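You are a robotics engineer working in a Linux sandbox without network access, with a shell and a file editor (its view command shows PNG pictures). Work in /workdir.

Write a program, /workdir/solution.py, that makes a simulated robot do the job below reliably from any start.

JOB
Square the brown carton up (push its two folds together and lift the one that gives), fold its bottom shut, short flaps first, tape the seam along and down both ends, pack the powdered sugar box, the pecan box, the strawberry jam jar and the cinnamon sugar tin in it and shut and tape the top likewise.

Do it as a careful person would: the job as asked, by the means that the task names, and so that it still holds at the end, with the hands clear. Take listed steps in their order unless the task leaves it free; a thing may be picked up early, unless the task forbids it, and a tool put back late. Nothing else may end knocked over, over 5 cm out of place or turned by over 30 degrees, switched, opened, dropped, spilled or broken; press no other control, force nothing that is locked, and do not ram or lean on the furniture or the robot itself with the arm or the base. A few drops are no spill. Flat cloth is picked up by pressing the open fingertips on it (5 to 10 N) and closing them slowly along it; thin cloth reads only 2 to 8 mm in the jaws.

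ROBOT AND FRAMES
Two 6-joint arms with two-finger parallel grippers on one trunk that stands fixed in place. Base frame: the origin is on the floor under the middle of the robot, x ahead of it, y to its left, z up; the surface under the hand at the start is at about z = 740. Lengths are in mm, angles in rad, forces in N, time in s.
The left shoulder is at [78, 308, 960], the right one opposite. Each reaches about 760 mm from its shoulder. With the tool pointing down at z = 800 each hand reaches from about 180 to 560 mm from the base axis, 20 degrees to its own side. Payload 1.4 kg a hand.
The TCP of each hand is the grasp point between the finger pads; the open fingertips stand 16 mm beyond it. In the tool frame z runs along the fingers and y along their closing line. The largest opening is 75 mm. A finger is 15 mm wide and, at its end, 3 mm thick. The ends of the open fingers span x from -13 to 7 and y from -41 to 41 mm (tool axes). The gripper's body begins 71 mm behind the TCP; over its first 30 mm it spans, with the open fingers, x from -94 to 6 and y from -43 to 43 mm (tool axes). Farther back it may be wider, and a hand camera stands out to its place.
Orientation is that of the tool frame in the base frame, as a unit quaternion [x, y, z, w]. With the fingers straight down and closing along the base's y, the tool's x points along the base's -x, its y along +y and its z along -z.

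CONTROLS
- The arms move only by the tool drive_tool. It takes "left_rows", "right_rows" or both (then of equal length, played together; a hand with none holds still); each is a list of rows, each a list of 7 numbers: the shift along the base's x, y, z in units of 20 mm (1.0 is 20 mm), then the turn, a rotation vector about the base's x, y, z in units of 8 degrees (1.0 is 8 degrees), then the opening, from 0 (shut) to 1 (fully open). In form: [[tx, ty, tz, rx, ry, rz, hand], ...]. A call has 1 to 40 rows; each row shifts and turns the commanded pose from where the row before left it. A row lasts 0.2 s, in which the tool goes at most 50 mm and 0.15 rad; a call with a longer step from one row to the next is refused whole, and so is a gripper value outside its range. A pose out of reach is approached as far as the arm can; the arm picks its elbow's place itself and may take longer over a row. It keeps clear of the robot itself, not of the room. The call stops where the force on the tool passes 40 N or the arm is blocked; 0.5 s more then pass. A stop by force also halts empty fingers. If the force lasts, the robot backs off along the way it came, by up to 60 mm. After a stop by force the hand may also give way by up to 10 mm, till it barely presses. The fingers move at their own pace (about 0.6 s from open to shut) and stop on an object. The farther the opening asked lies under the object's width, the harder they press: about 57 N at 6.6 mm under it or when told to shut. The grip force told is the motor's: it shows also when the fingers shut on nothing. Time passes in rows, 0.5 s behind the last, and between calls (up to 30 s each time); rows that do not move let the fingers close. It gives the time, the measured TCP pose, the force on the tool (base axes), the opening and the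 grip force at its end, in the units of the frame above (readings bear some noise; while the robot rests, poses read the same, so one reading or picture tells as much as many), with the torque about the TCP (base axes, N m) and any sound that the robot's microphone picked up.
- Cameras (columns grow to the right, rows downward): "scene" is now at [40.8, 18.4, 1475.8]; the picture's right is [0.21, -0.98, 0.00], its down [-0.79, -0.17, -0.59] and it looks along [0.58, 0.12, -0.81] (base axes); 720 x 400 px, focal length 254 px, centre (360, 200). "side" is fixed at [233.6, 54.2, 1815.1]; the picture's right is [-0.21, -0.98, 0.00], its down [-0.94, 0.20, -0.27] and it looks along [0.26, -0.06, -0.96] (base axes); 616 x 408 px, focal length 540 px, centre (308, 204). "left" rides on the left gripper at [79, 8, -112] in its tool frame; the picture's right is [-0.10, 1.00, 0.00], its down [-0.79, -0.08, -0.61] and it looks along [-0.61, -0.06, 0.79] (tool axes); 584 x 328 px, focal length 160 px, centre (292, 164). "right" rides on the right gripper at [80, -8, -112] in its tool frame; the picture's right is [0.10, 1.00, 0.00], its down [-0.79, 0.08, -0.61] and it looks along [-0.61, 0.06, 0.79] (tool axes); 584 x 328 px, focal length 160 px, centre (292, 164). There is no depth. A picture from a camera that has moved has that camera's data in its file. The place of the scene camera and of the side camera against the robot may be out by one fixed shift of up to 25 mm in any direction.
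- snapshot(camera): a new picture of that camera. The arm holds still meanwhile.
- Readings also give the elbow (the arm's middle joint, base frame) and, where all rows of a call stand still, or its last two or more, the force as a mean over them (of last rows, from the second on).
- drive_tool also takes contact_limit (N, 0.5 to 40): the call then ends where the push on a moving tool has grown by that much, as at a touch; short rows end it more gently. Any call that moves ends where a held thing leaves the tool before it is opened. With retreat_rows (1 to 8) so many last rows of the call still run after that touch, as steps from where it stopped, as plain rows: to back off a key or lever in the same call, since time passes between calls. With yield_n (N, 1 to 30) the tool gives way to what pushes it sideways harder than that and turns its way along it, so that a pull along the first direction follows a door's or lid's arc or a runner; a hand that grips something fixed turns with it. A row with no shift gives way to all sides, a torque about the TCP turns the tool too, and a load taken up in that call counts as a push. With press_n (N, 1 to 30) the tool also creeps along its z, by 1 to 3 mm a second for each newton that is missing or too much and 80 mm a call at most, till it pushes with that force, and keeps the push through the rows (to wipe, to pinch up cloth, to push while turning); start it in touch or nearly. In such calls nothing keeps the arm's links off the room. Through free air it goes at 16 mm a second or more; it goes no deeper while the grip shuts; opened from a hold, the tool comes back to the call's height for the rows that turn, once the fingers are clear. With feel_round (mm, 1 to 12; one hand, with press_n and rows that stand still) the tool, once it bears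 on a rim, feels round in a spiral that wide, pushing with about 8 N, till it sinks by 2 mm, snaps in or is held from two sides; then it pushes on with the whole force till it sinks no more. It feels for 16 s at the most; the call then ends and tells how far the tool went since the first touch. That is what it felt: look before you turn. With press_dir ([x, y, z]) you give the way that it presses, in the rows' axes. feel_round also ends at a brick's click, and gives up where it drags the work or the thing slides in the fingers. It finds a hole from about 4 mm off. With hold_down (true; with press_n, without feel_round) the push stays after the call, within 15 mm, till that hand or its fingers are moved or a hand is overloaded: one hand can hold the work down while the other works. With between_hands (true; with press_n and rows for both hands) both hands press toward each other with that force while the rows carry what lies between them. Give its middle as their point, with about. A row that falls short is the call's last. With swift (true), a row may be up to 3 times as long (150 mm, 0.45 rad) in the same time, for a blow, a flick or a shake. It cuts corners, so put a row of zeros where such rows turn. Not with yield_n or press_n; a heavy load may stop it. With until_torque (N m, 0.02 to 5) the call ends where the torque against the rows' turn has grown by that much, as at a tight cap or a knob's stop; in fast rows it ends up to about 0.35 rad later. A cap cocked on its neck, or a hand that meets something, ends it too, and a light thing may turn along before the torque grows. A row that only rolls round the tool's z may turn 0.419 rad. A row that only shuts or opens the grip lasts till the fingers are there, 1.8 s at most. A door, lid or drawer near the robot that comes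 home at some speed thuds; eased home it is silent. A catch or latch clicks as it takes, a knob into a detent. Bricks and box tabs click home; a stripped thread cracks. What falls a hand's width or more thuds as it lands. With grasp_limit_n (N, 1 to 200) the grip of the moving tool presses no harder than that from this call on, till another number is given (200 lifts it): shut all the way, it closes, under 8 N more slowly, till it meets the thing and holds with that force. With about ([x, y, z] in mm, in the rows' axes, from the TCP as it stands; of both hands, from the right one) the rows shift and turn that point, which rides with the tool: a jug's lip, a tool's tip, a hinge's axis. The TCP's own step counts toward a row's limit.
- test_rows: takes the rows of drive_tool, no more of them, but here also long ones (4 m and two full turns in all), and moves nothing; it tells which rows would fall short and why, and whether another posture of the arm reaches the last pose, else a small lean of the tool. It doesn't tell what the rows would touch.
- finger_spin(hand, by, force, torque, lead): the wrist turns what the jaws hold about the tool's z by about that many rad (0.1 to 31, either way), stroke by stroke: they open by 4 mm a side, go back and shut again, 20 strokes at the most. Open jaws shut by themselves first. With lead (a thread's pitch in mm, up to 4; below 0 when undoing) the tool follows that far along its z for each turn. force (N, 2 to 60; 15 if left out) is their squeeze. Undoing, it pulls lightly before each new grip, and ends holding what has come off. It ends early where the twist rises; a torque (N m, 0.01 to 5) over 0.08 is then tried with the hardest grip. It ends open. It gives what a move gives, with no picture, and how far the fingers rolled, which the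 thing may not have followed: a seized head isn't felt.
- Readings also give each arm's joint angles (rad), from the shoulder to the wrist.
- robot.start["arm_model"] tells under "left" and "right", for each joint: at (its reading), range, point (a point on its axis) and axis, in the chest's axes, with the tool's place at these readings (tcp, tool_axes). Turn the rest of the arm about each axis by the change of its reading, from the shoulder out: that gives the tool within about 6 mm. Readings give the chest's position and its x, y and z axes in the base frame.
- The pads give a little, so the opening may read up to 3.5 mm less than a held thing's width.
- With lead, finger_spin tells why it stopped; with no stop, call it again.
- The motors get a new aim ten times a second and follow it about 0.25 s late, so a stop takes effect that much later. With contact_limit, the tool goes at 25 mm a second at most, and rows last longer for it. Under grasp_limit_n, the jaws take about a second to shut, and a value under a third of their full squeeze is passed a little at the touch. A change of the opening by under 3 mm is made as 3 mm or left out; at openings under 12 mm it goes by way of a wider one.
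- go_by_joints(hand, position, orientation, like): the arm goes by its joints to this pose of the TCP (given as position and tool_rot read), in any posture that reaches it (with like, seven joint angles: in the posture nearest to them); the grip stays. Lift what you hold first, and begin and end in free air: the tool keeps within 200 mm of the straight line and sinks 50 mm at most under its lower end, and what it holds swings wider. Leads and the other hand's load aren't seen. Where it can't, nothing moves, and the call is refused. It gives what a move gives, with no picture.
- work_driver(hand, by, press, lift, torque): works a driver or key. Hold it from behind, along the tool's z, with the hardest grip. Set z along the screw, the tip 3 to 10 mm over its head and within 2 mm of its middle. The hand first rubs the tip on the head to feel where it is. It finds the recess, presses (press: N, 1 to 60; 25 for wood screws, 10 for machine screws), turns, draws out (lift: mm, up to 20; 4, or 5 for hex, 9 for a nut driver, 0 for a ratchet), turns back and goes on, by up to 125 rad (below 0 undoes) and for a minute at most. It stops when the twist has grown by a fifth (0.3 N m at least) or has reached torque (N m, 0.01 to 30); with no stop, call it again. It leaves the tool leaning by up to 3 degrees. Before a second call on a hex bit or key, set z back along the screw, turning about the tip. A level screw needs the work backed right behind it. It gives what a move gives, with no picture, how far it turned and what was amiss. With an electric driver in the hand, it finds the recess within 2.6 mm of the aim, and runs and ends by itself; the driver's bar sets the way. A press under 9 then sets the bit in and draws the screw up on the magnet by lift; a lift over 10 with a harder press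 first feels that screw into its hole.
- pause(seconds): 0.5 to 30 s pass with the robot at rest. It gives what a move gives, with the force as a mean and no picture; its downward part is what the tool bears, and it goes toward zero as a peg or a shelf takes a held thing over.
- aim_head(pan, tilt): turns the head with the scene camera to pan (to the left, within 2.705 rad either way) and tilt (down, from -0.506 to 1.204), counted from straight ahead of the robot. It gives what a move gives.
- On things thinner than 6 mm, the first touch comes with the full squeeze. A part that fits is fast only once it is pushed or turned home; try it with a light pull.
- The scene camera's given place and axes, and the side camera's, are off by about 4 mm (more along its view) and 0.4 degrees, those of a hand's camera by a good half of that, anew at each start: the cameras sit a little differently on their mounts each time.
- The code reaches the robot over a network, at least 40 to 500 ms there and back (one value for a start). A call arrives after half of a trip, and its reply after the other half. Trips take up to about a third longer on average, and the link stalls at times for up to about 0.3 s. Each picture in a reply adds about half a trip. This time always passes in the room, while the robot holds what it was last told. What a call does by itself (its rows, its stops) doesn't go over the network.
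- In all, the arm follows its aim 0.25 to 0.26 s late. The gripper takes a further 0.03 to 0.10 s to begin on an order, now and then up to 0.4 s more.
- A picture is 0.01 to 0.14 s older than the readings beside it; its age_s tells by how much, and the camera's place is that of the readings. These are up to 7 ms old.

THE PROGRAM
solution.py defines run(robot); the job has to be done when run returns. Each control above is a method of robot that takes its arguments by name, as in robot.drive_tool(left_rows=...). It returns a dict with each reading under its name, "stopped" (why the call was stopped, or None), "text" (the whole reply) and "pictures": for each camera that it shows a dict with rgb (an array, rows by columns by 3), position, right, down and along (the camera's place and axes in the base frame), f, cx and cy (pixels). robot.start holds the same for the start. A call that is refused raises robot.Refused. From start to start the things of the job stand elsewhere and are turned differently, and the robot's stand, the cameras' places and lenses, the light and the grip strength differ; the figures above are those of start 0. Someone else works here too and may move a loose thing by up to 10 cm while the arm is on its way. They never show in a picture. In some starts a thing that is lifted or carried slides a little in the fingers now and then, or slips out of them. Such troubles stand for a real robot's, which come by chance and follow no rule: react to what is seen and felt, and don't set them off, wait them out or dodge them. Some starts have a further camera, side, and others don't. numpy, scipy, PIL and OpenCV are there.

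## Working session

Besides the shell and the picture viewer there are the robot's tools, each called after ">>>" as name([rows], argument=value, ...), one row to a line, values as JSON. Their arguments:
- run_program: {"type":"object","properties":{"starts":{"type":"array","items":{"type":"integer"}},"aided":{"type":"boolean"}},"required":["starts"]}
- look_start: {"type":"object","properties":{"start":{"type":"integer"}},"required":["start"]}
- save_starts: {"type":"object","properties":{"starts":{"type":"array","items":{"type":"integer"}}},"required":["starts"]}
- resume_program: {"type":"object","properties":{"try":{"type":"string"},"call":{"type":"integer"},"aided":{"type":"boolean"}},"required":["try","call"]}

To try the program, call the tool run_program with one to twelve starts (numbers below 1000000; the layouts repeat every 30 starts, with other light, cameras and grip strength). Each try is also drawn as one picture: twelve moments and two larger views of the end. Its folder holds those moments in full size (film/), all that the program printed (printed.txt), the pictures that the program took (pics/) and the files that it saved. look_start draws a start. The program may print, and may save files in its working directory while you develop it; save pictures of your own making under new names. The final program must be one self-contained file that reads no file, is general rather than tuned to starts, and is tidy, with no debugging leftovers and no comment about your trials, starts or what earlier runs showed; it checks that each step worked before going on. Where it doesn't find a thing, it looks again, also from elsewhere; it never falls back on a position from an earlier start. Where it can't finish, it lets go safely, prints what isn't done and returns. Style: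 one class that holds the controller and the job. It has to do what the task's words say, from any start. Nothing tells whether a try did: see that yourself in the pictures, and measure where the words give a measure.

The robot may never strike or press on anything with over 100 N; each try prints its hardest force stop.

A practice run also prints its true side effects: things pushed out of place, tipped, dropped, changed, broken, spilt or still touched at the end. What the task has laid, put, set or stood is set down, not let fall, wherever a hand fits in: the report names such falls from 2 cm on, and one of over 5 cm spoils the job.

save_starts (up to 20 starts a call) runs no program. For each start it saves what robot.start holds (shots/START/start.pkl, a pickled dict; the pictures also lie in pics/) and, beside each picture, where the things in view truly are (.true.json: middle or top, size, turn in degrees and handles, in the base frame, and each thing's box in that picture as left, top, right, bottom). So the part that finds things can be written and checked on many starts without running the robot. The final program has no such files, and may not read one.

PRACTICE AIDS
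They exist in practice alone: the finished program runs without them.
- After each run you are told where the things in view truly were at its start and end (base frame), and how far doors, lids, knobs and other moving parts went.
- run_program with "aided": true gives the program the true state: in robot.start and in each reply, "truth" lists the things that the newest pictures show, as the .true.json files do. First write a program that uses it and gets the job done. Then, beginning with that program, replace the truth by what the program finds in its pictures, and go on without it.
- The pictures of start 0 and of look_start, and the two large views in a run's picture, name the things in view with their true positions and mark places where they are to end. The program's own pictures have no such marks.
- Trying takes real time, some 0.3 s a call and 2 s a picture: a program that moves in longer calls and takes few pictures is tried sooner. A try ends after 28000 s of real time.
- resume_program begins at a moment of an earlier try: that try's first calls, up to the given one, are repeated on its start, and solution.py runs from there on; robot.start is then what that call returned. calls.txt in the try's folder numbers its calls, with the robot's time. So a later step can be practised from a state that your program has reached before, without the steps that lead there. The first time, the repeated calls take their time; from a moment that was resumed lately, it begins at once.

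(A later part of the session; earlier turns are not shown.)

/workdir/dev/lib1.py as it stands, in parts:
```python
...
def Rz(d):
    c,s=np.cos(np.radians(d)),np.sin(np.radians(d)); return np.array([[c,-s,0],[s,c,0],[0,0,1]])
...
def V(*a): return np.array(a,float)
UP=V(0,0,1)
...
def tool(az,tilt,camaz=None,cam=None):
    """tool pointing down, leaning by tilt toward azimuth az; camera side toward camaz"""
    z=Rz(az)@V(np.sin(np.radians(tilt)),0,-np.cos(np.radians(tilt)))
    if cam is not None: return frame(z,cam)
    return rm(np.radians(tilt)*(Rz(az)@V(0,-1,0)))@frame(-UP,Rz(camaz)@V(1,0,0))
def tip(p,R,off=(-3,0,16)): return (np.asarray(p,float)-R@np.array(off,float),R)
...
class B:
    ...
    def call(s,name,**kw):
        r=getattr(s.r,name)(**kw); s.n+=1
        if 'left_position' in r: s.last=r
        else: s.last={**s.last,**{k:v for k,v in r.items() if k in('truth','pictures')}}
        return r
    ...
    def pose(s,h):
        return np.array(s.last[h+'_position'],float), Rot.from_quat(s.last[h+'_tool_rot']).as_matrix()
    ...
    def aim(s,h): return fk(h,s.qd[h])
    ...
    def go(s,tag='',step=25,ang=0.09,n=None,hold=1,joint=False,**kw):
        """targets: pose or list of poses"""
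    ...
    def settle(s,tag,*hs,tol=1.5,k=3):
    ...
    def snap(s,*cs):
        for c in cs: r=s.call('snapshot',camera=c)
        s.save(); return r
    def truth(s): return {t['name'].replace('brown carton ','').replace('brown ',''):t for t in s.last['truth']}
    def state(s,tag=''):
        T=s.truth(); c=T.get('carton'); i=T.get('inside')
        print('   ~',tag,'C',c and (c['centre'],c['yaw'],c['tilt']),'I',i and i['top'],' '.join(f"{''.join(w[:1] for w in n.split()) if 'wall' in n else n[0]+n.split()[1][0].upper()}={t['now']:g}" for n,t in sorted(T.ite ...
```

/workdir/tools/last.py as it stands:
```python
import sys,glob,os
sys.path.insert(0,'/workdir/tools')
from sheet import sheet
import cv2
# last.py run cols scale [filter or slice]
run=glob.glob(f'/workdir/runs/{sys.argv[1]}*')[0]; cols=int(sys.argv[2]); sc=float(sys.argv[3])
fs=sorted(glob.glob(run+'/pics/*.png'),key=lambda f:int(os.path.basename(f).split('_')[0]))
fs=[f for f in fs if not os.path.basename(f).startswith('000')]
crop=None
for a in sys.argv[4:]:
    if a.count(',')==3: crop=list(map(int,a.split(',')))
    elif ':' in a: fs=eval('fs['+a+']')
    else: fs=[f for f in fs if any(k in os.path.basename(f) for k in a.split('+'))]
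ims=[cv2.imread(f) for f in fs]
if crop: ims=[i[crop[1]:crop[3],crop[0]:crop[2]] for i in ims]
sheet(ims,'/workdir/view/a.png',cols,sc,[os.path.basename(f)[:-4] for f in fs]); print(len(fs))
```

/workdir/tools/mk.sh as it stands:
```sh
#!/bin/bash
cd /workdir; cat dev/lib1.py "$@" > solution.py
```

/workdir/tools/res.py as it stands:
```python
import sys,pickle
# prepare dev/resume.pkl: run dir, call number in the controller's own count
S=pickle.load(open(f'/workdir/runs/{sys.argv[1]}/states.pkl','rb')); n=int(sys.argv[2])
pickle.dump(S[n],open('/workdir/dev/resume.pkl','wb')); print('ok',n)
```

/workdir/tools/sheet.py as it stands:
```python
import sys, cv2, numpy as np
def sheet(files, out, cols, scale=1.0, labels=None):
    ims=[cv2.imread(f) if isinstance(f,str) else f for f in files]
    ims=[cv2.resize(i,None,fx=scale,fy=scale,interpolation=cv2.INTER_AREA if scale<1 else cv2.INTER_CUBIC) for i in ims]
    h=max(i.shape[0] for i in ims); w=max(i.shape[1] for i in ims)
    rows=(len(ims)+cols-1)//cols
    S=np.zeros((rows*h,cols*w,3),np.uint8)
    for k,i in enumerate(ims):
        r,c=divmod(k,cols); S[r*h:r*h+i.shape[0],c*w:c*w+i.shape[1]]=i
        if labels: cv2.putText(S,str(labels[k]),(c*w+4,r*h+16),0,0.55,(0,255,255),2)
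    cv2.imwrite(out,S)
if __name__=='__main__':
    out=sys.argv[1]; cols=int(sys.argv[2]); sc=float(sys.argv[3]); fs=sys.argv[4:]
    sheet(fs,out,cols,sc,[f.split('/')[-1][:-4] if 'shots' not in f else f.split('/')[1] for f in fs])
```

>>> run_program(starts=[0], aided=true)

```text
start 0: the program ran to its end; ended at 45 s after 29 calls; force stops 0; side effects: brunch carton left is still touched; picture: runs/016_start0/film.png
truly, at the start (base frame, mm): brown carton middle [454.0, -240.0, 742.0], turned -102.0 degrees; powdered sugar box middle [575.0, 171.0, 762.0], turned -152.0 degrees; brown carton inside top [405.0, -230.0, 813.0], turned -102.0 degrees; pecan box middle [491.0, 125.0, 760.0], turned -152.0 degrees; strawberry jam jar middle [622.0, 85.0, 766.0], turned -152.0 degrees; cinnamon sugar tin middle [538.0, 39.0, 764.0], turned -152.0 degrees; brown carton front bottom flap middle [364.0, -221.0, 742.0], turned to 0.0 degrees (shut 90.0, open 0.0); brown carton left bottom flap middle [374.0, -193.0, 748.0], turned to 0.0 degrees (shut 90.0, open 0.0); brown carton back bottom flap middle [335.0, -358.0, 751.0], turned to 0.0 degrees (shut 90.0, open 0.0); brown carton left wall middle [460.0, -211.0, 748.0], turned to 2.0 degrees (shut 90.0, open 0.0); brown carton back wall middle [424.0, -377.0, 751.0], turned to 178.0 degrees (shut 90.0, open 0.0); brown carton left top flap middle [545.0, -229.0, 748.0], turned to 0.0 degrees (shut 90.0, open 0.0); brown carton front top flap middle [543.0, -260.0, 742.0], turned to 0.0 degrees (shut 90.0, open 0.0); yellow napkin middle [486.0, 499.0, 764.0], its own corners [[453.0, 529.0, 741.0], [474.0, 381.0, 745.0], [515.0, 525.0, 799.0], [494.0, 623.0, 729.0]], 22% lying open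; brown carton back top flap middle [514.0, -396.0, 751.0], turned to 0.0 degrees (shut 90.0, open 0.0); red tape gun middle [509.0, -581.0, 769.0], turned 13.0 degrees
truly, at the end (base frame, mm): brown carton middle [456.0, -243.0, 742.0], turned -101.0 degrees; powdered sugar box middle [575.0, 171.0, 762.0], turned -152.0 degrees; brown carton inside top [408.0, -233.0, 813.0], turned -101.0 degrees; pecan box middle [491.0, 125.0, 760.0], turned -152.0 degrees; strawberry jam jar middle [622.0, 85.0, 766.0], turned -152.0 degrees; cinnamon sugar tin middle [538.0, 39.0, 764.0], turned -152.0 degrees; brown carton left wall middle [462.0, -213.0, 748.0], turned to 2.0 degrees (shut 90.0, open 0.0); brown carton left bottom flap middle [376.0, -196.0, 748.0], turned to 0.0 degrees (shut 90.0, open 0.0); brown carton left top flap middle [548.0, -231.0, 748.0], turned to 0.0 degrees (shut 90.0, open 0.0); brown carton front bottom flap middle [367.0, -225.0, 742.0], turned to 0.0 degrees (shut 90.0, open 0.0); brown carton front top flap middle [546.0, -261.0, 742.0], turned to 0.0 degrees (shut 90.0, open 0.0); brown carton back bottom flap middle [339.0, -362.0, 751.0], turned to -1.1 degrees (shut 90.0, open 0.0); brown carton back wall middle [429.0, -380.0, 751.0], turned to 178.0 degrees (shut 90.0, open 0.0); brown carton back top flap middle [518.0, -398.0, 751.0], turned to 0.0 degrees (shut 90.0, open 0.0); toppings tray middle [556.0, 106.0, 746.0], turned -152.0 degrees; carton leaflet middle [807.0, -213.0, 873.0], turned -90.0 degrees
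truly, parts that move: brown carton front bottom flap turns from 90 (shut) to 0 (open) degrees: 0 at the start, 0 to 0 on the way, 0 at the end; brown carton left bottom flap turns from 90 (shut) to 0 (open) degrees: 0 at the start, 0 to 0 on the way, 0 at the end; brown carton back bottom flap turns from 90 (shut) to 0 (open) degrees: 0 at the start, -3.1 to 0.5 on the way, -1.1 at the end; brown carton left wall turns from 90 (shut) to 0 (open) degrees: 2 at the start, 2 to 2 on the way, 2 at the end; brown carton back wall turns from 90 (shut) to 0 (open) degrees: 178 at the start, 178 to 178 on the way, 178 at the end; brown carton left top flap turns from 90 (shut) to 0 (open) degrees: 0 at the start, 0 to 0 on the way, 0 at the end; brown carton front top flap turns from 90 (shut) to 0 (open) degrees: 0 at the start, 0 to 0 on the way, 0 at the end; brown carton back top flap turns from 90 (shut) to 0 (open) degrees: 0 at the start, 0 to 0 on the way, 0 at the end
4.2  5.7] dq [-0.2 -0.1 -1.   0.3  0.2  0.1] F [-4.2  5.9 12.6] w 0.0 
#10 s* r t20 p [ 289.5 -335.   761.5] e [2.9 0.3 1.3] dq [-0.1 -0.1 -0.4  0.1  0.1 -0.2] F [-4.8  0.   2.1] w 0.0 
#11 in r t22 p [ 298.1 -339.5  758.4] e [-6.1 -0.5 -1.8] dq [0.  0.1 0.  1.3 0.  0.5] F [-6.   2.2  3.2] w 0.0 
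   ~  C ([454.0, -241.0, 742.0], -102.0, 0) I [406.0, -231.0, 813.0] bB=0.5 fB=0 lB=0 bT=0 fT=0 lT=0 bw=178 lw=2
#12 in r t23 p [ 299.3 -341.2  756.7] e [-18.6   0.7  -3.5] dq [-0.1 -0.2  0.7  3.3  0.6  0.5] F [-7.8  4.2  6.3] w 0.0 
   ~  C ([455.0, -242.0, 742.0], -102.0, 0) I [406.0, -231.0, 813.0] bB=0.5 fB=0 lB=0 bT=0 fT=0 lT=0 bw=178 lw=2
#14 a3 r t24 p [ 300.8 -342.2  758.1] e [-17.2  -0.2  -5.8] dq [-0.3  0.5  0.5  2.8  0.6  0.3] F [-3.3  1.8 -6.1] w 0.0 
   ~  C ([455.0, -242.0, 742.0], -102.0, 0) I [407.0, -232.0, 813.0] bB=0 fB=0 lB=0 bT=0 fT=0 lT=0 bw=178 lw=2
#15 a6 r t25 p [ 301.2 -342.3  760.7] e [-17.   -0.3  -6.9] dq [-0.4  0.9  0.4  2.6  0.6  0.2] F [-2.7  2.1 -7.3] w 0.0 
   ~  C ([455.0, -242.0, 742.0], -102.0, 0) I [407.0, -232.0, 813.0] bB=-1.8 fB=0 lB=0 bT=0 fT=0 lT=0 bw=178 lw=2
#16 a9 r t26 p [ 301.8 -342.5  764.1] e [-16.8  -0.4  -7.2] dq [-0.3  1.   0.3  2.6  0.6  0.2] F [-2.2  1.8 -7.1] w 0.0 
   ~  C ([456.0, -242.0, 742.0], -102.0, 0) I [407.0, -232.0, 813.0] bB=-3.1 fB=0 lB=0 bT=0 fT=0 lT=0 bw=178 lw=2
#17 a12 r t28 p [ 302.6 -343.   768.2] e [-16.4  -0.8  -6.7] dq [-0.4  0.9  0.4  2.6  0.6  0.1] F [-2.2  1.8 -5.8] w 0.0 
   ~  C ([456.0, -242.0, 742.0], -101.0, 0) I [407.0, -233.0, 813.0] bB=-3.1 fB=0 lB=0 bT=0 fT=0 lT=0 bw=178 lw=2
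#19 a20 r t29 p [ 319.3 -342.8  783.4] e [-1.7 -0.2 -1.1] dq [-0.4  0.3 -0.5  0.9  0.6 -0.1] F [-0.1  2.7 -5.2] w 0.0 
   ~  C ([456.0, -243.0, 742.0], -101.0, 0) I [408.0, -233.0, 813.0] bB=-1.1 fB=0 lB=0 bT=0 fT=0 lT=0 bw=178 lw=2
   ~  C ([456.0, -243.0, 742.0], -101.0, 0) I [408.0, -233.0, 813.0] bB=-1.1 fB=0 lB=0 bT=0 fT=0 lT=0 bw=178 lw=2
   ~  C ([456.0, -243.0, 742.0], -101.0, 0) I [408.0, -233.0, 813.0] bB=-1.1 fB=0 lB=0 bT=0 fT=0 lT=0 bw=178 lw=2
   ~  C ([456.0, -243.0, 742.0], -101.0, 0) I [408.0, -233.0, 813.0] bB=-1.1 fB=0 lB=0 bT=0 fT=0 lT=0 bw=178 lw=2
   ~  C ([456.0, -243.0, 742.0], -101.0, 0) I [408.0, -233.0, 813.0] bB=-1.1 fB=0 lB=0 bT=0 fT=0 lT=0 bw=178 lw=2
   ~  C ([456.0, -243.0, 742.0], -101.0, 0) I [408.0, -233.0, 813.0] bB=-1.1 fB=0 lB=0 bT=0 fT=0 lT=0 bw=178 lw=2
   ~  C ([456.0, -243.0, 742.0], -101.0, 0) I [408.0, -233.0, 813.0] bB=-1.1 fB=0 lB=0 bT=0 fT=0 lT=0 bw=178 lw=2
```

```bash
cd /workdir && cat >> dev/lib1.py <<'EOF'
    def tipz(s,h):
        p,R=s.pose(h); return (p+R@V(-3,0,16))[2]-740
EOF
cat > dev/e6.py <<'EOF'
def run(robot):
    b=B(robot); T=b.truth(); c=T['carton']
    O=V(*c['centre'][:2],740); Y=c['yaw']; C=Rz(Y); ex=C[:,0]
    P=lambda x,y,z: O+C@V(x,y,z)
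    RL=tool(-85,55,camaz=185); RR=tool(Y+180,0,camaz=Y-90)
    y=0
    b.quiet=True
    b.go('up',left=tip(P(-118,y,120),RL),right=tip(P(256,y,120),RR),gl=0,gr=0,joint=True)
    b.go('dn',left=tip(P(-118,y,25),RL),right=tip(P(256,y,25),RR))
    b.settle('s','left','right')
    b.go('dn',left=tip(P(-118,y,-5),RL),right=tip(P(256,y,-6),RR),step=6)
    zl,zr=b.tipz('left'),b.tipz('right'); print('z',zl,zr)
    b.go('up',left=tip(P(-118,y,zl+3),RL),right=tip(P(256,y,zr+3),RR),step=6)
    b.settle('s','left','right',tol=1)
    b.snap('right','left')
    b.quiet=False
    b.go('in',left=tip(P(-98,y,zl+3),RL),right=tip(P(238,y,zr+3),RR),step=4); b.state()
    b.snap('right','left')
    for f in (8,16,24,32):
        b.go(f'f{f}',fl=ex*f,fr=-ex*f*0.8-UP*f*0.3,n=4); b.state()
    b.snap('right','left')
EOF
tools/mk.sh dev/e6.py
```

```text
(no output)
```

>>> run_program(starts=[0], aided=true)

```text
start 0: the program ran to its end; ended at 28 s after 21 calls; force stops 0; side effects: brunch carton right is still touched; picture: runs/017_start0/film.png
truly, at the start (base frame, mm): brown carton middle [454.0, -240.0, 742.0], turned -102.0 degrees; powdered sugar box middle [575.0, 171.0, 762.0], turned -152.0 degrees; brown carton inside top [405.0, -230.0, 813.0], turned -102.0 degrees; pecan box middle [491.0, 125.0, 760.0], turned -152.0 degrees; strawberry jam jar middle [622.0, 85.0, 766.0], turned -152.0 degrees; cinnamon sugar tin middle [538.0, 39.0, 764.0], turned -152.0 degrees; brown carton front bottom flap middle [364.0, -221.0, 742.0], turned to 0.0 degrees (shut 90.0, open 0.0); brown carton left bottom flap middle [374.0, -193.0, 748.0], turned to 0.0 degrees (shut 90.0, open 0.0); brown carton back bottom flap middle [335.0, -358.0, 751.0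], turned to 0.0 degrees (shut 90.0, open 0.0); brown carton left wall middle [460.0, -211.0, 748.0], turned to 2.0 degrees (shut 90.0, open 0.0); brown carton back wall middle [424.0, -377.0, 751.0], turned to 178.0 degrees (shut 90.0, open 0.0); brown carton left top flap middle [545.0, -229.0, 748.0], turned to 0.0 degrees (shut 90.0, open 0.0); brown carton front top flap middle [543.0, -260.0, 742.0], turned to 0.0 degrees (shut 90.0, open 0.0); yellow napkin middle [486.0, 499.0, 764.0], its own corners [[453.0, 529.0, 741.0], [474.0, 381.0, 745.0], [515.0, 525.0, 799.0], [494.0, 623.0, 729.0]], 22% lying open; brown carton back top flap middle [514.0, -396.0, 751.0], turned to 0.0 degrees (shut 90.0, open 0.0); red tape gun middle [509.0, -581.0, 769.0], turned 13.0 degrees
truly, at the end (base frame, mm): brown carton middle [483.0, -124.0, 742.0], turned -107.0 degrees; powdered sugar box middle [575.0, 171.0, 762.0], turned -151.0 degrees; brown carton inside top [435.0, -110.0, 814.0], turned -107.0 degrees; pecan box middle [491.0, 125.0, 760.0], turned -151.0 degrees; strawberry jam jar middle [622.0, 85.0, 766.0], turned -151.0 degrees; cinnamon sugar tin middle [538.0, 39.0, 764.0], turned -151.0 degrees; brown carton back bottom flap middle [356.0, -232.0, 750.0], turned to 0.0 degrees (shut 90.0, open 0.0); brown carton right wall middle [435.0, -287.0, 744.0], turned to 2.0 degrees (shut 90.0, open 0.0); brown carton right bottom flap middle [351.0, -262.0, 744.0], turned to -0.0 degrees (shut 90.0, open 0.0); brown carton back wall middle [443.0, -258.0, 750.0], turned to 178.0 degrees (shut 90.0, open 0.0); brown carton front bottom flap middle [395.0, -98.0, 742.0], turned to 0.0 degrees (shut 90.0, open 0.0); brown carton back top flap middle [531.0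, -284.0, 750.0], turned to 0.0 degrees (shut 90.0, open 0.0); brown carton left bottom flap middle [408.0, -70.0, 748.0], turned to 0.0 degrees (shut 90.0, open 0.0); brown carton left wall middle [492.0, -95.0, 748.0], turned to 2.0 degrees (shut 90.0, open 0.0); brown carton front top flap middle [571.0, -150.0, 742.0], turned to 0.0 degrees (shut 90.0, open 0.0); brown carton left top flap middle [575.0, -120.0, 748.0], turned to 0.0 degrees (shut 90.0, open 0.0)
truly, parts that move: brown carton front bottom flap turns from 90 (shut) to 0 (open) degrees: 0 at the start, 0 to 0 on the way, 0 at the end; brown carton left bottom flap turns from 90 (shut) to 0 (open) degrees: 0 at the start, 0 to 0 on the way, 0 at the end; brown carton back bottom flap turns from 90 (shut) to 0 (open) degrees: 0 at the start, 0 to 0 on the way, 0 at the end; brown carton left wall turns from 90 (shut) to 0 (open) degrees: 2 at the start, 2 to 2 on the way, 2 at the end; brown carton back wall turns from 90 (shut) to 0 (open) degrees: 178 at the start, 178 to 178 on the way, 178 at the end; brown carton left top flap turns from 90 (shut) to 0 (open) degrees: 0 at the start, 0 to 0 on the way, 0 at the end; brown carton front top flap turns from 90 (shut) to 0 (open) degrees: 0 at the start, 0 to 0 on the way, 0 at the end; brown carton back top flap turns from 90 (shut) to 0 (open) degrees: 0 at the start, 0 to 0 on the way, 0 at the end
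z 4.01664915640572 -1.029616524481412
#13 in l t21 p [ 469.7 -128.1  759.8] e [-0.5  3.2  3.6] dq [ 0.  -1.3  0.8  1.7  1.1  0.2] F [-10.2   7.1   4. ] w 0.0 
#13 in r t21 p [ 399.8 -479.9  756.7] e [-1.7 -7.7 -1.3] dq [-0.3 -0.3  0.9 -1.6 -2.1  0.1] F [ 7.5 -6.3 -1.2] w 0.0 
   ~  C ([454.0, -240.0, 742.0], -102.0, 0) I [405.0, -230.0, 813.0] bB=0 fB=0 lB=0 rB=-0 bT=0 fT=0 lT=0 bw=178 lw=2 rw=2
#16 f8 l t22 p [ 449.7 -154.1  770.2] e [-20.5 -22.8  13.9] dq [-3.  -1.3 -0.6  1.6 -0.1 -0.9] F [-5.8  3.2  3.4] w 0.0 
#16 f8 r t22 p [ 403.6 -466.8  756.3] e [ 2.1  5.3 -1.7] dq [ 0.7 -0.3  1.1 -1.3  0.2  1.3] F [ 3.7 -7.4  2.4] w 0.0 
   ~  C ([456.0, -228.0, 742.0], -101.0, 0) I [407.0, -218.0, 813.0] bB=0 fB=0 lB=0 rB=-0 bT=0 fT=0 lT=0 bw=178 lw=2
#17 f16 l t24 p [ 424.9 -177.4  779.7] e [-45.2 -46.1  23.4] dq [-5.8 -1.4 -0.6 -0.4 -2.7 -1.9] F [-5.3  5.4  1.7] w 0.0 
#17 f16 r t24 p [ 409.9 -442.9  756. ] e [ 8.4 29.2 -2.1] dq [ 1.9 -0.4  1.5 -1.   5.2  2.6] F [ 7.1 -7.2  7.5] w 0.0 
   ~  C ([461.0, -205.0, 742.0], -101.0, 0) I [412.0, -195.0, 814.0] bB=0 fB=0 lB=0 rB=-0 bT=0 fT=0 lT=0 bw=178 lw=2
#18 f24 l t26 p [ 399.5 -200.   791.7] e [-70.6 -68.8  35.4] dq [-8.5 -1.4 -0.6 -3.3 -5.7 -3.3] F [-5.5  5.2  1.6] w 0.0 
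#18 f24 r t26 p [ 411.8 -386.   757.8] e [10.4 86.1 -0.3] dq [ 5.  -0.4  3.1  0.7 16.2  5.2] F [ 0.  -0.8  2. ] w 0.0 
   ~  C ([476.0, -148.0, 742.0], -104.0, 0) I [428.0, -136.0, 813.0] bB=0 fB=0 lB=0 rB=-0 bT=0 fT=0 lT=0 bw=178 lw=2
#19 f32 l t27 p [ 374.5 -222.1  809.6] e [-95.5 -90.9  53.2] dq [-11.3  -1.4  -2.   -5.3  -9.   -4. ] F [-4.7  5.   1.8] w 0.0 
#19 f32 r t27 p [ 407.8 -360.3  759.3] e [  6.4 111.8   1.1] dq [ 6.6  0.   3.7  1.9 20.9  6.7] F [ 0.7 -3.5  2.4] w 0.0 
   ~  C ([483.0, -124.0, 742.0], -106.0, 0) I [435.0, -110.0, 814.0] bB=0 fB=0 lB=0 rB=-0 bT=0 fT=0 lT=0 bw=178 lw=2
```

```bash
cd /workdir && cat > dev/e6.py <<'EOF'
def run(robot):
    b=B(robot); T=b.truth(); c=T['carton']
    O=V(*c['centre'][:2],740); Y=c['yaw']; C=Rz(Y); ex=C[:,0]
    P=lambda x,y,z: O+C@V(x,y,z)
    RL=tool(-78,44,camaz=192); RR=tool(Y+180,-3,camaz=Y-90)
    y=0
    b.quiet=True
    b.go('up',left=tip(P(-114,y,120),RL),right=tip(P(256,y,120),RR),gl=0,gr=0,joint=True)
    b.go('dn',left=tip(P(-114,y,25),RL),right=tip(P(256,y,25),RR))
    b.settle('s','left','right')
    b.go('dn',left=tip(P(-114,y,-3),RL),right=tip(P(256,y,-6),RR),step=6)
    zl,zr=b.tipz('left'),b.tipz('right'); print('z',zl,zr)
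    b.go('up',right=tip(P(256,y,zr+2),RR),step=6,fl=-UP*5)
    b.quiet=False
    b.go('in',right=tip(P(222,y,zr+2),RR),step=4); b.state()
    b.snap('right','left')
    p0=b.pose('right')[0]
    for f in (6,12,18,24,30,35):
        b.go(f'f{f}',fl=ex*f*0.8-UP*5,fr=-ex*f,n=4); b.state()
        if np.linalg.norm(b.pose('right')[0]-p0)>30 or b.last['stopped']: break
    b.snap('right','left')
    for z in (6,12,20):
        b.go(f'z{z}',right=tip(P(222,y,zr+2+z),RR),step=4); b.state()
EOF
tools/mk.sh dev/e6.py
```

```text
(no output)
```

>>> run_program(starts=[0], aided=true)

```text
start 0: the program ran to its end; ended at 31 s after 21 calls; force stops 0; side effects: brunch carton is still touched; brunch carton back is still touched; picture: runs/018_start0/film.png
truly, at the start (base frame, mm): brown carton middle [454.0, -240.0, 742.0], turned -102.0 degrees; powdered sugar box middle [575.0, 171.0, 762.0], turned -152.0 degrees; brown carton inside top [405.0, -230.0, 813.0], turned -102.0 degrees; pecan box middle [491.0, 125.0, 760.0], turned -152.0 degrees; strawberry jam jar middle [622.0, 85.0, 766.0], turned -152.0 degrees; cinnamon sugar tin middle [538.0, 39.0, 764.0], turned -152.0 degrees; brown carton front bottom flap middle [364.0, -221.0, 742.0], turned to 0.0 degrees (shut 90.0, open 0.0); brown carton left bottom flap middle [374.0, -193.0, 748.0], turned to 0.0 degrees (shut 90.0, open 0.0); brown carton back bottom flap middle [335.0, -358.0, 751.0], turned to 0.0 degrees (shut 90.0, open 0.0); brown carton left wall middle [460.0, -211.0, 748.0], turned to 2.0 degrees (shut 90.0, open 0.0); brown carton back wall middle [424.0, -377.0, 751.0], turned to 178.0 degrees (shut 90.0, open 0.0); brown carton left top flap middle [545.0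, -229.0, 748.0], turned to 0.0 degrees (shut 90.0, open 0.0); brown carton front top flap middle [543.0, -260.0, 742.0], turned to 0.0 degrees (shut 90.0, open 0.0); yellow napkin middle [486.0, 499.0, 764.0], its own corners [[453.0, 529.0, 741.0], [474.0, 381.0, 745.0], [515.0, 525.0, 799.0], [494.0, 623.0, 729.0]], 22% lying open; brown carton back top flap middle [514.0, -396.0, 751.0], turned to 0.0 degrees (shut 90.0, open 0.0); red tape gun middle [509.0, -581.0, 769.0], turned 13.0 degrees
truly, at the end (base frame, mm): brown carton middle [456.0, -220.0, 744.0], turned -102.0 degrees; powdered sugar box middle [575.0, 171.0, 762.0], turned -152.0 degrees; brown carton inside top [408.0, -208.0, 816.0], turned -102.0 degrees; pecan box middle [491.0, 125.0, 760.0], turned -152.0 degrees; strawberry jam jar middle [622.0, 85.0, 766.0], turned -152.0 degrees; cinnamon sugar tin middle [538.0, 39.0, 764.0], turned -152.0 degrees; brown carton left wall middle [462.0, -190.0, 750.0], turned to 2.0 degrees (shut 90.0, open 0.0); brown carton back wall middle [426.0, -356.0, 756.0], turned to 178.0 degrees (shut 90.0, open 0.0); brown carton right bottom flap middle [335.0, -368.0, 751.0], turned to -0.0 degrees (shut 90.0, open 0.0); brown carton left top flap middle [548.0, -208.0, 750.0], turned to 0.0 degrees (shut 90.0, open 0.0); brown carton left bottom flap middle [377.0, -172.0, 750.0], turned to 0.0 degrees (shut 90.0, open 0.0); brown carton back bottom flap middle [337.0, -337.0, 756.0], turned to 0.0 degrees (shut 90.0, open 0.0); brown carton back top flap middle [516.0, -375.0, 756.0], turned to 0.0 degrees (shut 90.0, open 0.0); brown carton front top flap middle [545.0, -239.0, 744.0], turned to 0.0 degrees (shut 90.0, open 0.0); brown carton front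 bottom flap middle [366.0, -201.0, 744.0], turned to 0.0 degrees (shut 90.0, open 0.0); red tape gun middle [509.0, -581.0, 769.0], turned 13.0 degrees
truly, parts that move: brown carton front bottom flap turns from 90 (shut) to 0 (open) degrees: 0 at the start, 0 to 0 on the way, 0 at the end; brown carton left bottom flap turns from 90 (shut) to 0 (open) degrees: 0 at the start, 0 to 0 on the way, 0 at the end; brown carton back bottom flap turns from 90 (shut) to 0 (open) degrees: 0 at the start, 0 to 0 on the way, 0 at the end; brown carton left wall turns from 90 (shut) to 0 (open) degrees: 2 at the start, 2 to 2 on the way, 2 at the end; brown carton back wall turns from 90 (shut) to 0 (open) degrees: 178 at the start, 178 to 178 on the way, 178 at the end; brown carton left top flap turns from 90 (shut) to 0 (open) degrees: 0 at the start, 0 to 0 on the way, 0 at the end; brown carton front top flap turns from 90 (shut) to 0 (open) degrees: 0 at the start, 0 to 0 on the way, 0 at the end; brown carton back top flap turns from 90 (shut) to 0 (open) degrees: 0 at the start, 0 to 0 on the way, 0 at the end
4  0.2  0.1 -0.  -2.   0.9] F [  3.5 -14.6   0.6] w 0.0 
   ~  C ([456.0, -222.0, 742.0], -101.0, 0) I [407.0, -213.0, 814.0] bB=0 fB=0 lB=0 bT=0 fT=0 lT=0 bw=178 lw=2
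#13 f18 l t23 p [ 473.4 -125.   757.1] e [ 1.1 -6.9  8.4] dq [-0.3 -0.2 -0.7 -0.5 -0.8 -0.7] F [-4.8 17.4  8.3] w 0.0 
#13 f18 r t23 p [ 403.5 -455.2  755.8] e [-1.4  0.4 -1.2] dq [ 0.5  0.2  0.2 -0.  -1.6  1. ] F [  1.6 -18.4   0.3] w 0.0 
   ~  C ([456.0, -222.0, 742.0], -101.0, 0) I [407.0, -213.0, 814.0] bB=0 fB=0 lB=0 bT=0 fT=0 lT=0 bw=178 lw=2
#14 f24 l t24 p [ 473.2 -126.5  758. ] e [ 1.  -8.4  9.3] dq [-0.4 -0.2 -0.7 -0.9 -0.8 -0.7] F [ 3.5 16.8  8.8] w 0.0 
#14 f24 r t24 p [ 404.  -452.7  755.8] e [-0.9  2.9 -1.3] dq [ 0.8  0.2  0.1  0.1 -1.4  1.2] F [ -0.7 -23.2  -0.7] w 0.0 
   ~  C ([456.0, -222.0, 742.0], -101.0, 0) I [407.0, -212.0, 814.0] bB=0 fB=0 lB=0 bT=0 fT=0 lT=0 bw=178 lw=2
#15 f30 l t26 p [ 473.1 -127.5  758.9] e [ 0.9 -9.5 10.2] dq [-0.5 -0.3 -0.7 -1.  -0.9 -0.8] F [ 5.6 21.3  7.4] w 0.0 
#15 f30 r t26 p [ 404.4 -450.4  755.5] e [-0.4  5.2 -1.6] dq [ 0.9  0.3  0.1  0.2 -0.8  1.3] F [ -0.3 -28.8   1. ] w 0.0 
   ~  C ([456.0, -221.0, 742.0], -101.0, 0) I [408.0, -211.0, 813.0] bB=0 fB=0 lB=0 bT=0 fT=0 lT=0 bw=178 lw=2
#16 f35 l t27 p [ 479.  -120.   757.6] e [-0.1  0.1 -0. ] dq [0. 0. 0. 0. 0. 0.] F [0.5 5.1 3.5] w 0.0 stopped in row 4 (right hand): the arm was blocked (hand on something outside); the commanded pose is now the measured one
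#16 f35 r t27 p [ 403.5 -457.6  756.3] e [ 0.3 -0.2 -0. ] dq [0. 0. 0. 0. 0. 0.] F [ 0.1 -3.  -0.7] w 0.0 stopped in row 4 (right hand): the arm was blocked (hand on something outside); the commanded pose is now the measured one
   ~  C ([457.0, -220.0, 742.0], -101.0, 0) I [409.0, -210.0, 814.0] bB=0 fB=0 lB=0 bT=0 fT=0 lT=0 bw=178 lw=2
#19 z6 r t29 p [ 403.7 -458.5  759.3] e [-1.3 -2.8 -3.6] dq [ 0.2  0.7 -0.2 -0.2 -1.8  0.4] F [-1.3 -0.3 -3.6] w 0.0 
   ~  C ([457.0, -220.0, 742.0], -101.0, 0) I [409.0, -210.0, 814.0] bB=0 fB=0 lB=0 rB=-0 bT=0 fT=0 lT=0 bw=178 lw=2
#20 z12 r t30 p [ 401.4 -457.9  760.2] e [-3.6 -2.2 -8.7] dq [ 0.1  1.4  0.  -0.6 -1.8  0.2] F [ 0.  -1.7 -4.2] w 0.0 
   ~  C ([457.0, -220.0, 743.0], -102.0, 0) I [408.0, -209.0, 814.0] bB=0 fB=0 lB=0 rB=-0 bT=0 fT=0 lT=0 bw=178 lw=2
#21 z20 r t31 p [ 399.3 -457.4  765.8] e [ -5.7  -1.7 -11.1] dq [ 0.1  1.7  0.2 -0.5 -1.6  0.2] F [-0.5 -2.3 -4.9] w 0.0 
   ~  C ([456.0, -220.0, 744.0], -102.0, 1) I [408.0, -208.0, 816.0] bB=0 fB=0 lB=0 rB=-0 bT=0 fT=0 lT=0 bw=178 lw=2
```

```bash
cd /workdir && python3 tools/res.py 018_start0 14 && cat > dev/e7.py <<'EOF'
def run(robot):
    b=B(robot)
    C=Rz(-102); ex=C[:,0]
    p,R=b.aim('right')
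    b.go('f',fr=-ex*28,n=3)
    for z in (8,14,20,30,45,60):
        b.go(f'z{z}',right=(p+UP*z-ex*z*z/400,R),step=4); b.state()
        if z in (20,60): b.snap('left','right')
EOF
tools/mk.sh dev/e7.py
```

```text
ok 14
```

>>> resume_program(try="runs/018_start0", call=14, aided=true)

```text
start 0: the program ran to its end; ended at 35 s after 11 calls; force stops 0; side effects: brunch carton is still touched; brunch carton right is still touched; picture: runs/019_start0/film.png
truly, at the start (base frame, mm): brown carton middle [454.0, -240.0, 742.0], turned -102.0 degrees; powdered sugar box middle [575.0, 171.0, 762.0], turned -152.0 degrees; brown carton inside top [405.0, -230.0, 813.0], turned -102.0 degrees; pecan box middle [491.0, 125.0, 760.0], turned -152.0 degrees; strawberry jam jar middle [622.0, 85.0, 766.0], turned -152.0 degrees; cinnamon sugar tin middle [538.0, 39.0, 764.0], turned -152.0 degrees; brown carton front bottom flap middle [364.0, -221.0, 742.0], turned to 0.0 degrees (shut 90.0, open 0.0); brown carton left bottom flap middle [374.0, -193.0, 748.0], turned to 0.0 degrees (shut 90.0, open 0.0); brown carton back bottom flap middle [335.0, -358.0, 751.0], turned to 0.0 degrees (shut 90.0, open 0.0); brown carton left wall middle [460.0, -211.0, 748.0], turned to 2.0 degrees (shut 90.0, open 0.0); brown carton back wall middle [424.0, -377.0, 751.0], turned to 178.0 degrees (shut 90.0, open 0.0); brown carton left top flap middle [545.0, -229.0, 748.0], turned to 0.0 degrees (shut 90.0, open 0.0); brown carton front top flap middle [543.0, -260.0, 742.0], turned to 0.0 degrees (shut 90.0, open 0.0); yellow napkin middle [486.0, 499.0, 764.0], its own corners [[453.0, 529.0, 741.0], [474.0, 381.0, 745.0], [515.0, 525.0, 799.0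], [494.0, 623.0, 729.0]], 22% lying open; brown carton back top flap middle [514.0, -396.0, 751.0], turned to 0.0 degrees (shut 90.0, open 0.0); red tape gun middle [509.0, -581.0, 769.0], turned 13.0 degrees
truly, at the end (base frame, mm): brown carton middle [461.0, -208.0, 742.0], turned -105.0 degrees; powdered sugar box middle [575.0, 171.0, 762.0], turned -152.0 degrees; brown carton inside top [413.0, -195.0, 813.0], turned -105.0 degrees; pecan box middle [491.0, 125.0, 760.0], turned -152.0 degrees; strawberry jam jar middle [622.0, 85.0, 766.0], turned -152.0 degrees; cinnamon sugar tin middle [538.0, 39.0, 764.0], turned -152.0 degrees; brown carton left wall middle [472.0, -165.0, 786.0], turned to 35.7 degrees (shut 90.0, open 0.0); brown carton right wall middle [420.0, -360.0, 783.0], turned to 35.7 degrees (shut 90.0, open 0.0); brown carton back wall middle [431.0, -317.0, 827.0], turned to 144.3 degrees (shut 90.0, open 0.0); brown carton left top flap middle [557.0, -188.0, 786.0], turned to -0.1 degrees (shut 90.0, open 0.0); brown carton right bottom flap middle [335.0, -337.0, 783.0], turned to -0.0 degrees (shut 90.0, open 0.0); brown carton left bottom flap middle [388.0, -142.0, 786.0], turned to 0.0 degrees (shut 90.0, open 0.0); brown carton back bottom flap middle [343.0, -294.0, 827.0], turned to 0.0 degrees (shut 90.0, open 0.0); brown carton front top flap middle [549.0, -231.0, 742.0], turned to 0.8 degrees (shut 90.0, open 0.0); brown carton back top flap middle [520.0, -341.0, 827.0], turned to -0.0 degrees (shut 90.0, open 0.0); brown carton front bottom flap middle [373.0, -184.0, 742.0], turned to 0.1 degrees (shut 90.0, open 0.0)
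truly, parts that move: brown carton front bottom flap turns from 90 (shut) to 0 (open) degrees: 0 at the start, 0 to 0.1 on the way, 0.1 at the end; brown carton left bottom flap turns from 90 (shut) to 0 (open) degrees: 0 at the start, 0 to 0 on the way, 0 at the end; brown carton back bottom flap turns from 90 (shut) to 0 (open) degrees: 0 at the start, 0 to 0 on the way, 0 at the end; brown carton left wall turns from 90 (shut) to 0 (open) degrees: 2 at the start, 2 to 35.7 on the way, 35.7 at the end; brown carton back wall turns from 90 (shut) to 0 (open) degrees: 178 at the start, 144.3 to 178 on the way, 144.3 at the end; brown carton left top flap turns from 90 (shut) to 0 (open) degrees: 0 at the start, -0.1 to 0 on the way, -0.1 at the end; brown carton front top flap turns from 90 (shut) to 0 (open) degrees: 0 at the start, 0 to 0.8 on the way, 0.8 at the end; brown carton back top flap turns from 90 (shut) to 0 (open) degrees: 0 at the start, 0 to 0 on the way, -0 at the end
#15 f r t26 p [ 404.8 -448.7  755.6] e [-0.   6.9 -1.5] dq [ 0.9  0.3  0.2  0.2 -0.3  1.6] F [ -0.5 -27.1   1.9] w 0.0 
#16 z8 r t27 p [ 398.5 -437.3  758.9] e [-6.4 18.1 -6.2] dq [1.2 1.  0.2 1.8 1.6 2.7] F [ -5.3 -24.5  -2.8] w 0.0 
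   ~  C ([461.0, -209.0, 743.0], -104.0, 1) I [414.0, -197.0, 815.0] bB=0 fB=0.1 lB=0 bT=0 fT=0.5 lT=-0 bw=178 lw=2
#17 z14 r t28 p [ 396.2 -436.3  763. ] e [-8.7 18.8 -8.1] dq [1.2 1.5 0.2 2.1 1.6 3. ] F [ -6.5 -23.3  -3.7] w 0.0 
   ~  C ([461.0, -208.0, 744.0], -105.0, 1) I [414.0, -195.0, 816.0] bB=0 fB=0.1 lB=0 bT=0 fT=0.5 lT=-0 bw=178 lw=2
#18 z20 r t29 p [ 394.2 -434.9  770.9] e [-10.8  19.7  -6.2] dq [1.1 1.2 0.4 2.6 1.7 3.3] F [ -6.4 -24.2  -2.1] w 0.0 
   ~  C ([460.0, -208.0, 746.0], -105.0, 2) I [414.0, -193.0, 818.0] bB=0 fB=0.1 lB=0 bT=0 fT=0.5 lT=-0 bw=178 lw=2
#21 z30 r t31 p [ 393.3 -433.2  781.8] e [-12.   20.2  -5.3] dq [1.1 1.1 0.3 3.  1.7 3.4] F [ -6.  -23.1  -1.9] w 0.0 
   ~  C ([460.0, -208.0, 749.0], -105.0, 4) I [414.0, -190.0, 821.0] bB=0 fB=0.1 lB=0 rB=-0 bT=0 fT=0.5 lT=-0 bw=178 lw=2
#22 z45 r t33 p [ 394.  -429.9  800.4] e [-11.9  20.7  -1.7] dq [1.2 0.8 0.1 3.7 1.7 3.5] F [ -7.5 -24.   -0.7] w 0.0 
   ~  C ([461.0, -206.0, 755.0], -105.0, 7) I [415.0, -184.0, 826.0] bB=0 fB=0.1 lB=0 rB=-0 bT=0 fT=0.5 lT=-0 bw=178 lw=2
#23 z60 r t34 p [ 400.  -412.   831.9] e [-6.7 34.8 14.8] dq [ 2.4 -1.  -1.3  6.6  4.4  3.5] F [ -5.2 -18.5   5.9] w 0.0 
   ~  C ([461.0, -208.0, 742.0], -105.0, 0) I [413.0, -195.0, 813.0] bB=0 fB=0.1 lB=0 rB=-0 bT=-0 fT=0.8 lT=-0.1 bw=144.7 lw=35.3
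```

```bash
cd /workdir && python3 tools/res.py 019_start0 23 && cat > dev/e7.py <<'EOF'
def run(robot):
    b=B(robot); c=b.truth()['carton']
    O=V(*c['centre'][:2],740); Y=c['yaw']; C=Rz(Y); ex=C[:,0]
    P=lambda x,y,z: O+C@V(x,y,z)
    R=b.aim('right')[1]
    def arc(a,r=122,o=7):
        a=np.radians(a); return tip(P(100+r*np.cos(a)+o*np.sin(a),0,4+r*np.sin(a)-o*np.cos(a)),R)
    b.go('a',right=arc(42,130),fr=-ex*4,fl=ex*3-UP*5,step=6); b.state()
    b.call('aim_head',pan=-0.5,tilt=1.0)
    b.go('a',right=arc(55),fr=-ex*0,step=8); b.state()
    for a in (70,90):
        b.go(f'a{a}',right=arc(a),step=8); b.state()
    b.snap('scene')
    for a in (80,70,60,50):
        b.go(f'a{a}',right=arc(a),step=8); b.state()
    b.call('pause',seconds=5); b.state()
    b.go('a',right=[arc(70),arc(90),arc(105,118,10)],step=8); b.state()
    b.snap('scene','right')
    b.go('a',right=[arc(90),arc(70),arc(50)],step=8); b.state()
EOF
tools/mk.sh dev/e7.py
```

```text
ok 23
```

>>> resume_program(try="runs/019_start0", call=23, aided=true)

```text
start 0: the program ran to its end; ended at 64 s after 15 calls; force stops 0; side effects: brunch carton is still touched; brunch carton right is still touched; picture: runs/020_start0/film.png
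truly, at the start (base frame, mm): brown carton middle [454.0, -240.0, 742.0], turned -102.0 degrees; powdered sugar box middle [575.0, 171.0, 762.0], turned -152.0 degrees; brown carton inside top [405.0, -230.0, 813.0], turned -102.0 degrees; pecan box middle [491.0, 125.0, 760.0], turned -152.0 degrees; strawberry jam jar middle [622.0, 85.0, 766.0], turned -152.0 degrees; cinnamon sugar tin middle [538.0, 39.0, 764.0], turned -152.0 degrees; brown carton front bottom flap middle [364.0, -221.0, 742.0], turned to 0.0 degrees (shut 90.0, open 0.0); brown carton left bottom flap middle [374.0, -193.0, 748.0], turned to 0.0 degrees (shut 90.0, open 0.0); brown carton back bottom flap middle [335.0, -358.0, 751.0], turned to 0.0 degrees (shut 90.0, open 0.0); brown carton left wall middle [460.0, -211.0, 748.0], turned to 2.0 degrees (shut 90.0, open 0.0); brown carton back wall middle [424.0, -377.0, 751.0], turned to 178.0 degrees (shut 90.0, open 0.0); brown carton left top flap middle [545.0, -229.0, 748.0], turned to 0.0 degrees (shut 90.0, open 0.0); brown carton front top flap middle [543.0, -260.0, 742.0], turned to 0.0 degrees (shut 90.0, open 0.0); yellow napkin middle [486.0, 499.0, 764.0], its own corners [[453.0, 529.0, 741.0], [474.0, 381.0, 745.0], [515.0, 525.0, 799.0], [494.0, 623.0, 729.0]], 22% lying open; brown carton back top flap middle [514.0, -396.0, 751.0], turned to 0.0 degrees (shut 90.0, open 0.0); red tape gun middle [509.0, -581.0, 769.0], turned 13.0 degrees
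truly, at the end (base frame, mm): brown carton middle [460.0, -208.0, 742.0], turned -105.0 degrees; powdered sugar box middle [575.0, 171.0, 762.0], turned -152.0 degrees; brown carton inside top [412.0, -195.0, 813.0], turned -105.0 degrees; pecan box middle [491.0, 125.0, 760.0], turned -152.0 degrees; strawberry jam jar middle [622.0, 85.0, 766.0], turned -152.0 degrees; cinnamon sugar tin middle [538.0, 39.0, 764.0], turned -152.0 degrees; brown carton right wall middle [423.0, -345.0, 799.0], turned to 54.1 degrees (shut 90.0, open 0.0); brown carton left wall middle [476.0, -149.0, 802.0], turned to 54.1 degrees (shut 90.0, open 0.0); brown carton right bottom flap middle [339.0, -323.0, 799.0], turned to -0.0 degrees (shut 90.0, open 0.0); brown carton left top flap middle [560.0, -172.0, 802.0], turned to -0.1 degrees (shut 90.0, open 0.0); brown carton back wall middle [439.0, -287.0, 859.0], turned to 125.9 degrees (shut 90.0, open 0.0); brown carton left bottom flap middle [391.0, -127.0, 802.0], turned to 0.0 degrees (shut 90.0, open 0.0); brown carton back bottom flap middle [351.0, -263.0, 859.0], turned to 0.0 degrees (shut 90.0, open 0.0); brown carton front top flap middle [548.0, -232.0, 742.0], turned to 0.7 degrees (shut 90.0, open 0.0); brown carton back top flap middle [527.0, -311.0, 859.0], turned to -0.0 degrees (shut 90.0, open 0.0); brown carton front bottom flap middle [372.0, -184.0, 742.0], turned to 0.1 degrees (shut 90.0, open 0.0)
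truly, parts that move: brown carton front bottom flap turns from 90 (shut) to 0 (open) degrees: 0 at the start, 0 to 0.1 on the way, 0.1 at the end; brown carton left bottom flap turns from 90 (shut) to 0 (open) degrees: 0 at the start, 0 to 0 on the way, 0 at the end; brown carton back bottom flap turns from 90 (shut) to 0 (open) degrees: 0 at the start, 0 to 0 on the way, 0 at the end; brown carton left wall turns from 90 (shut) to 0 (open) degrees: 2 at the start, 2 to 96.2 on the way, 54.1 at the end; brown carton back wall turns from 90 (shut) to 0 (open) degrees: 178 at the start, 83.8 to 178 on the way, 125.9 at the end; brown carton left top flap turns from 90 (shut) to 0 (open) degrees: 0 at the start, -0.1 to 0 on the way, -0.1 at the end; brown carton front top flap turns from 90 (shut) to 0 (open) degrees: 0 at the start, 0 to 0.8 on the way, 0.7 at the end; brown carton back top flap turns from 90 (shut) to 0 (open) degrees: 0 at the start, 0 to 0 on the way, -0 at the end
.0, 742.0], -108.0, 0) I [413.0, -192.0, 813.0] bB=0 fB=0.1 lB=0 rB=-0 bT=-0 fT=0.8 lT=-0.1 bw=139.8 lw=40.2
#26 a r t40 p [ 399.  -396.1  854.1] e [-13.7 -19.8  -1.8] dq [-1.3  0.8  0.1  1.8 -4.9 -0.5] F [-1.8 -5.7 -2.7] w 0.0 
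   ~  C ([461.0, -208.0, 742.0], -107.0, 0) I [414.0, -193.0, 813.0] bB=0 fB=0.1 lB=0 rB=-0 bT=-0 fT=0.8 lT=-0.1 bw=133.3 lw=46.7
#27 a70 r t42 p [ 406.8 -371.3  873.9] e [-13.  -21.5   1.7] dq [-1.1  0.3 -0.1  2.3 -5.5 -0.6] F [-2.2 -5.1 -0.4] w 0.0 
   ~  C ([461.0, -208.0, 742.0], -107.0, 0) I [413.0, -194.0, 814.0] bB=0 fB=0.1 lB=0 rB=-0 bT=-0 fT=0.8 lT=-0.1 bw=119.9 lw=60.1
#28 a90 r t44 p [ 419.7 -328.   890.1] e [-10.8 -18.1   8.1] dq [-0.6 -0.5 -0.3  3.  -5.  -0.5] F [-9.9 -3.1  1.3] w 0.0 
   ~  C ([461.0, -208.0, 743.0], -107.0, 0) I [413.0, -194.0, 814.0] bB=0 fB=0.1 lB=0 rB=-0 bT=-0 fT=0.7 lT=-0.1 bw=99.5 lw=80.5
#30 a80 r t46 p [ 414.5 -348.3  885.2] e [-10.5 -18.    6.3] dq [-0.6 -0.2 -0.4  2.7 -5.  -0.3] F [ 8.  -2.8  6.6] w 0.0 
   ~  C ([461.0, -208.0, 742.0], -107.0, 0) I [413.0, -194.0, 814.0] bB=0 fB=0.1 lB=0 rB=-0 bT=-0 fT=0.7 lT=-0.1 bw=108.2 lw=71.8
#31 a70 r t47 p [ 408.7 -367.4  876.4] e [-11.1 -17.6   4.2] dq [-0.6  0.1 -0.5  2.5 -5.  -0.2] F [ 7.2 -3.5  4.6] w 0.0 
   ~  C ([461.0, -208.0, 742.0], -107.0, 0) I [413.0, -194.0, 814.0] bB=0 fB=0.1 lB=0 rB=-0 bT=-0 fT=0.7 lT=-0.1 bw=117.2 lw=62.8
#32 a60 r t48 p [ 403.5 -385.3  864. ] e [-11.4 -17.4   1.8] dq [-0.7 -0.   0.3  1.5 -5.1 -0.3] F [ 2.1 -1.9  3.3] w 0.0 
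   ~  C ([461.0, -208.0, 742.0], -107.0, 0) I [413.0, -194.0, 813.0] bB=0 fB=0.1 lB=0 rB=-0 bT=-0 fT=0.7 lT=-0.1 bw=126.4 lw=53.6
#33 a50 r t50 p [ 400.4 -397.1  853.8] e [-10.2 -13.    4.8] dq [-0.3 -0.3 -0.1  2.  -4.5 -0. ] F [-0.5 -0.3  5.1] w 0.0 
   ~  C ([461.0, -208.0, 742.0], -107.0, 0) I [413.0, -194.0, 813.0] bB=0 fB=0.1 lB=0 rB=-0 bT=-0 fT=0.7 lT=-0.1 bw=132.4 lw=47.6
   ~  C ([461.0, -208.0, 742.0], -106.0, 0) I [414.0, -194.0, 813.0] bB=0 fB=0.1 lB=0 rB=-0 bT=-0 fT=0.7 lT=-0.1 bw=133 lw=47
#35 a r t60 p [ 426.9 -294.8  885.3] e [-10.8 -11.8   8.7] dq [-0.  -0.7 -0.2  3.3 -3.8 -0. ] F [-7.3 -2.9  2.3] w 0.0 
   ~  C ([461.0, -208.0, 743.0], -107.0, 1) I [413.0, -195.0, 815.0] bB=0 fB=0.1 lB=0 rB=-0 bT=-0 fT=0.7 lT=-0.1 bw=83.9 lw=96.1
#38 a r t64 p [ 401.3 -391.7  850.3] e [-9.3 -7.6  1.3] dq [-0.1 -0.   0.3  1.4 -3.1  0.2] F [ 0.5 -0.5  4.5] w 0.0 
   ~  C ([460.0, -208.0, 742.0], -105.0, 0) I [412.0, -195.0, 814.0] bB=0 fB=0.1 lB=0 rB=-0 bT=-0 fT=0.7 lT=-0.1 bw=125.9 lw=54.1 rw=54.1
```

```bash
cd /workdir && python3 tools/last.py 020 2 1.3 -3:
```

```text
3
```

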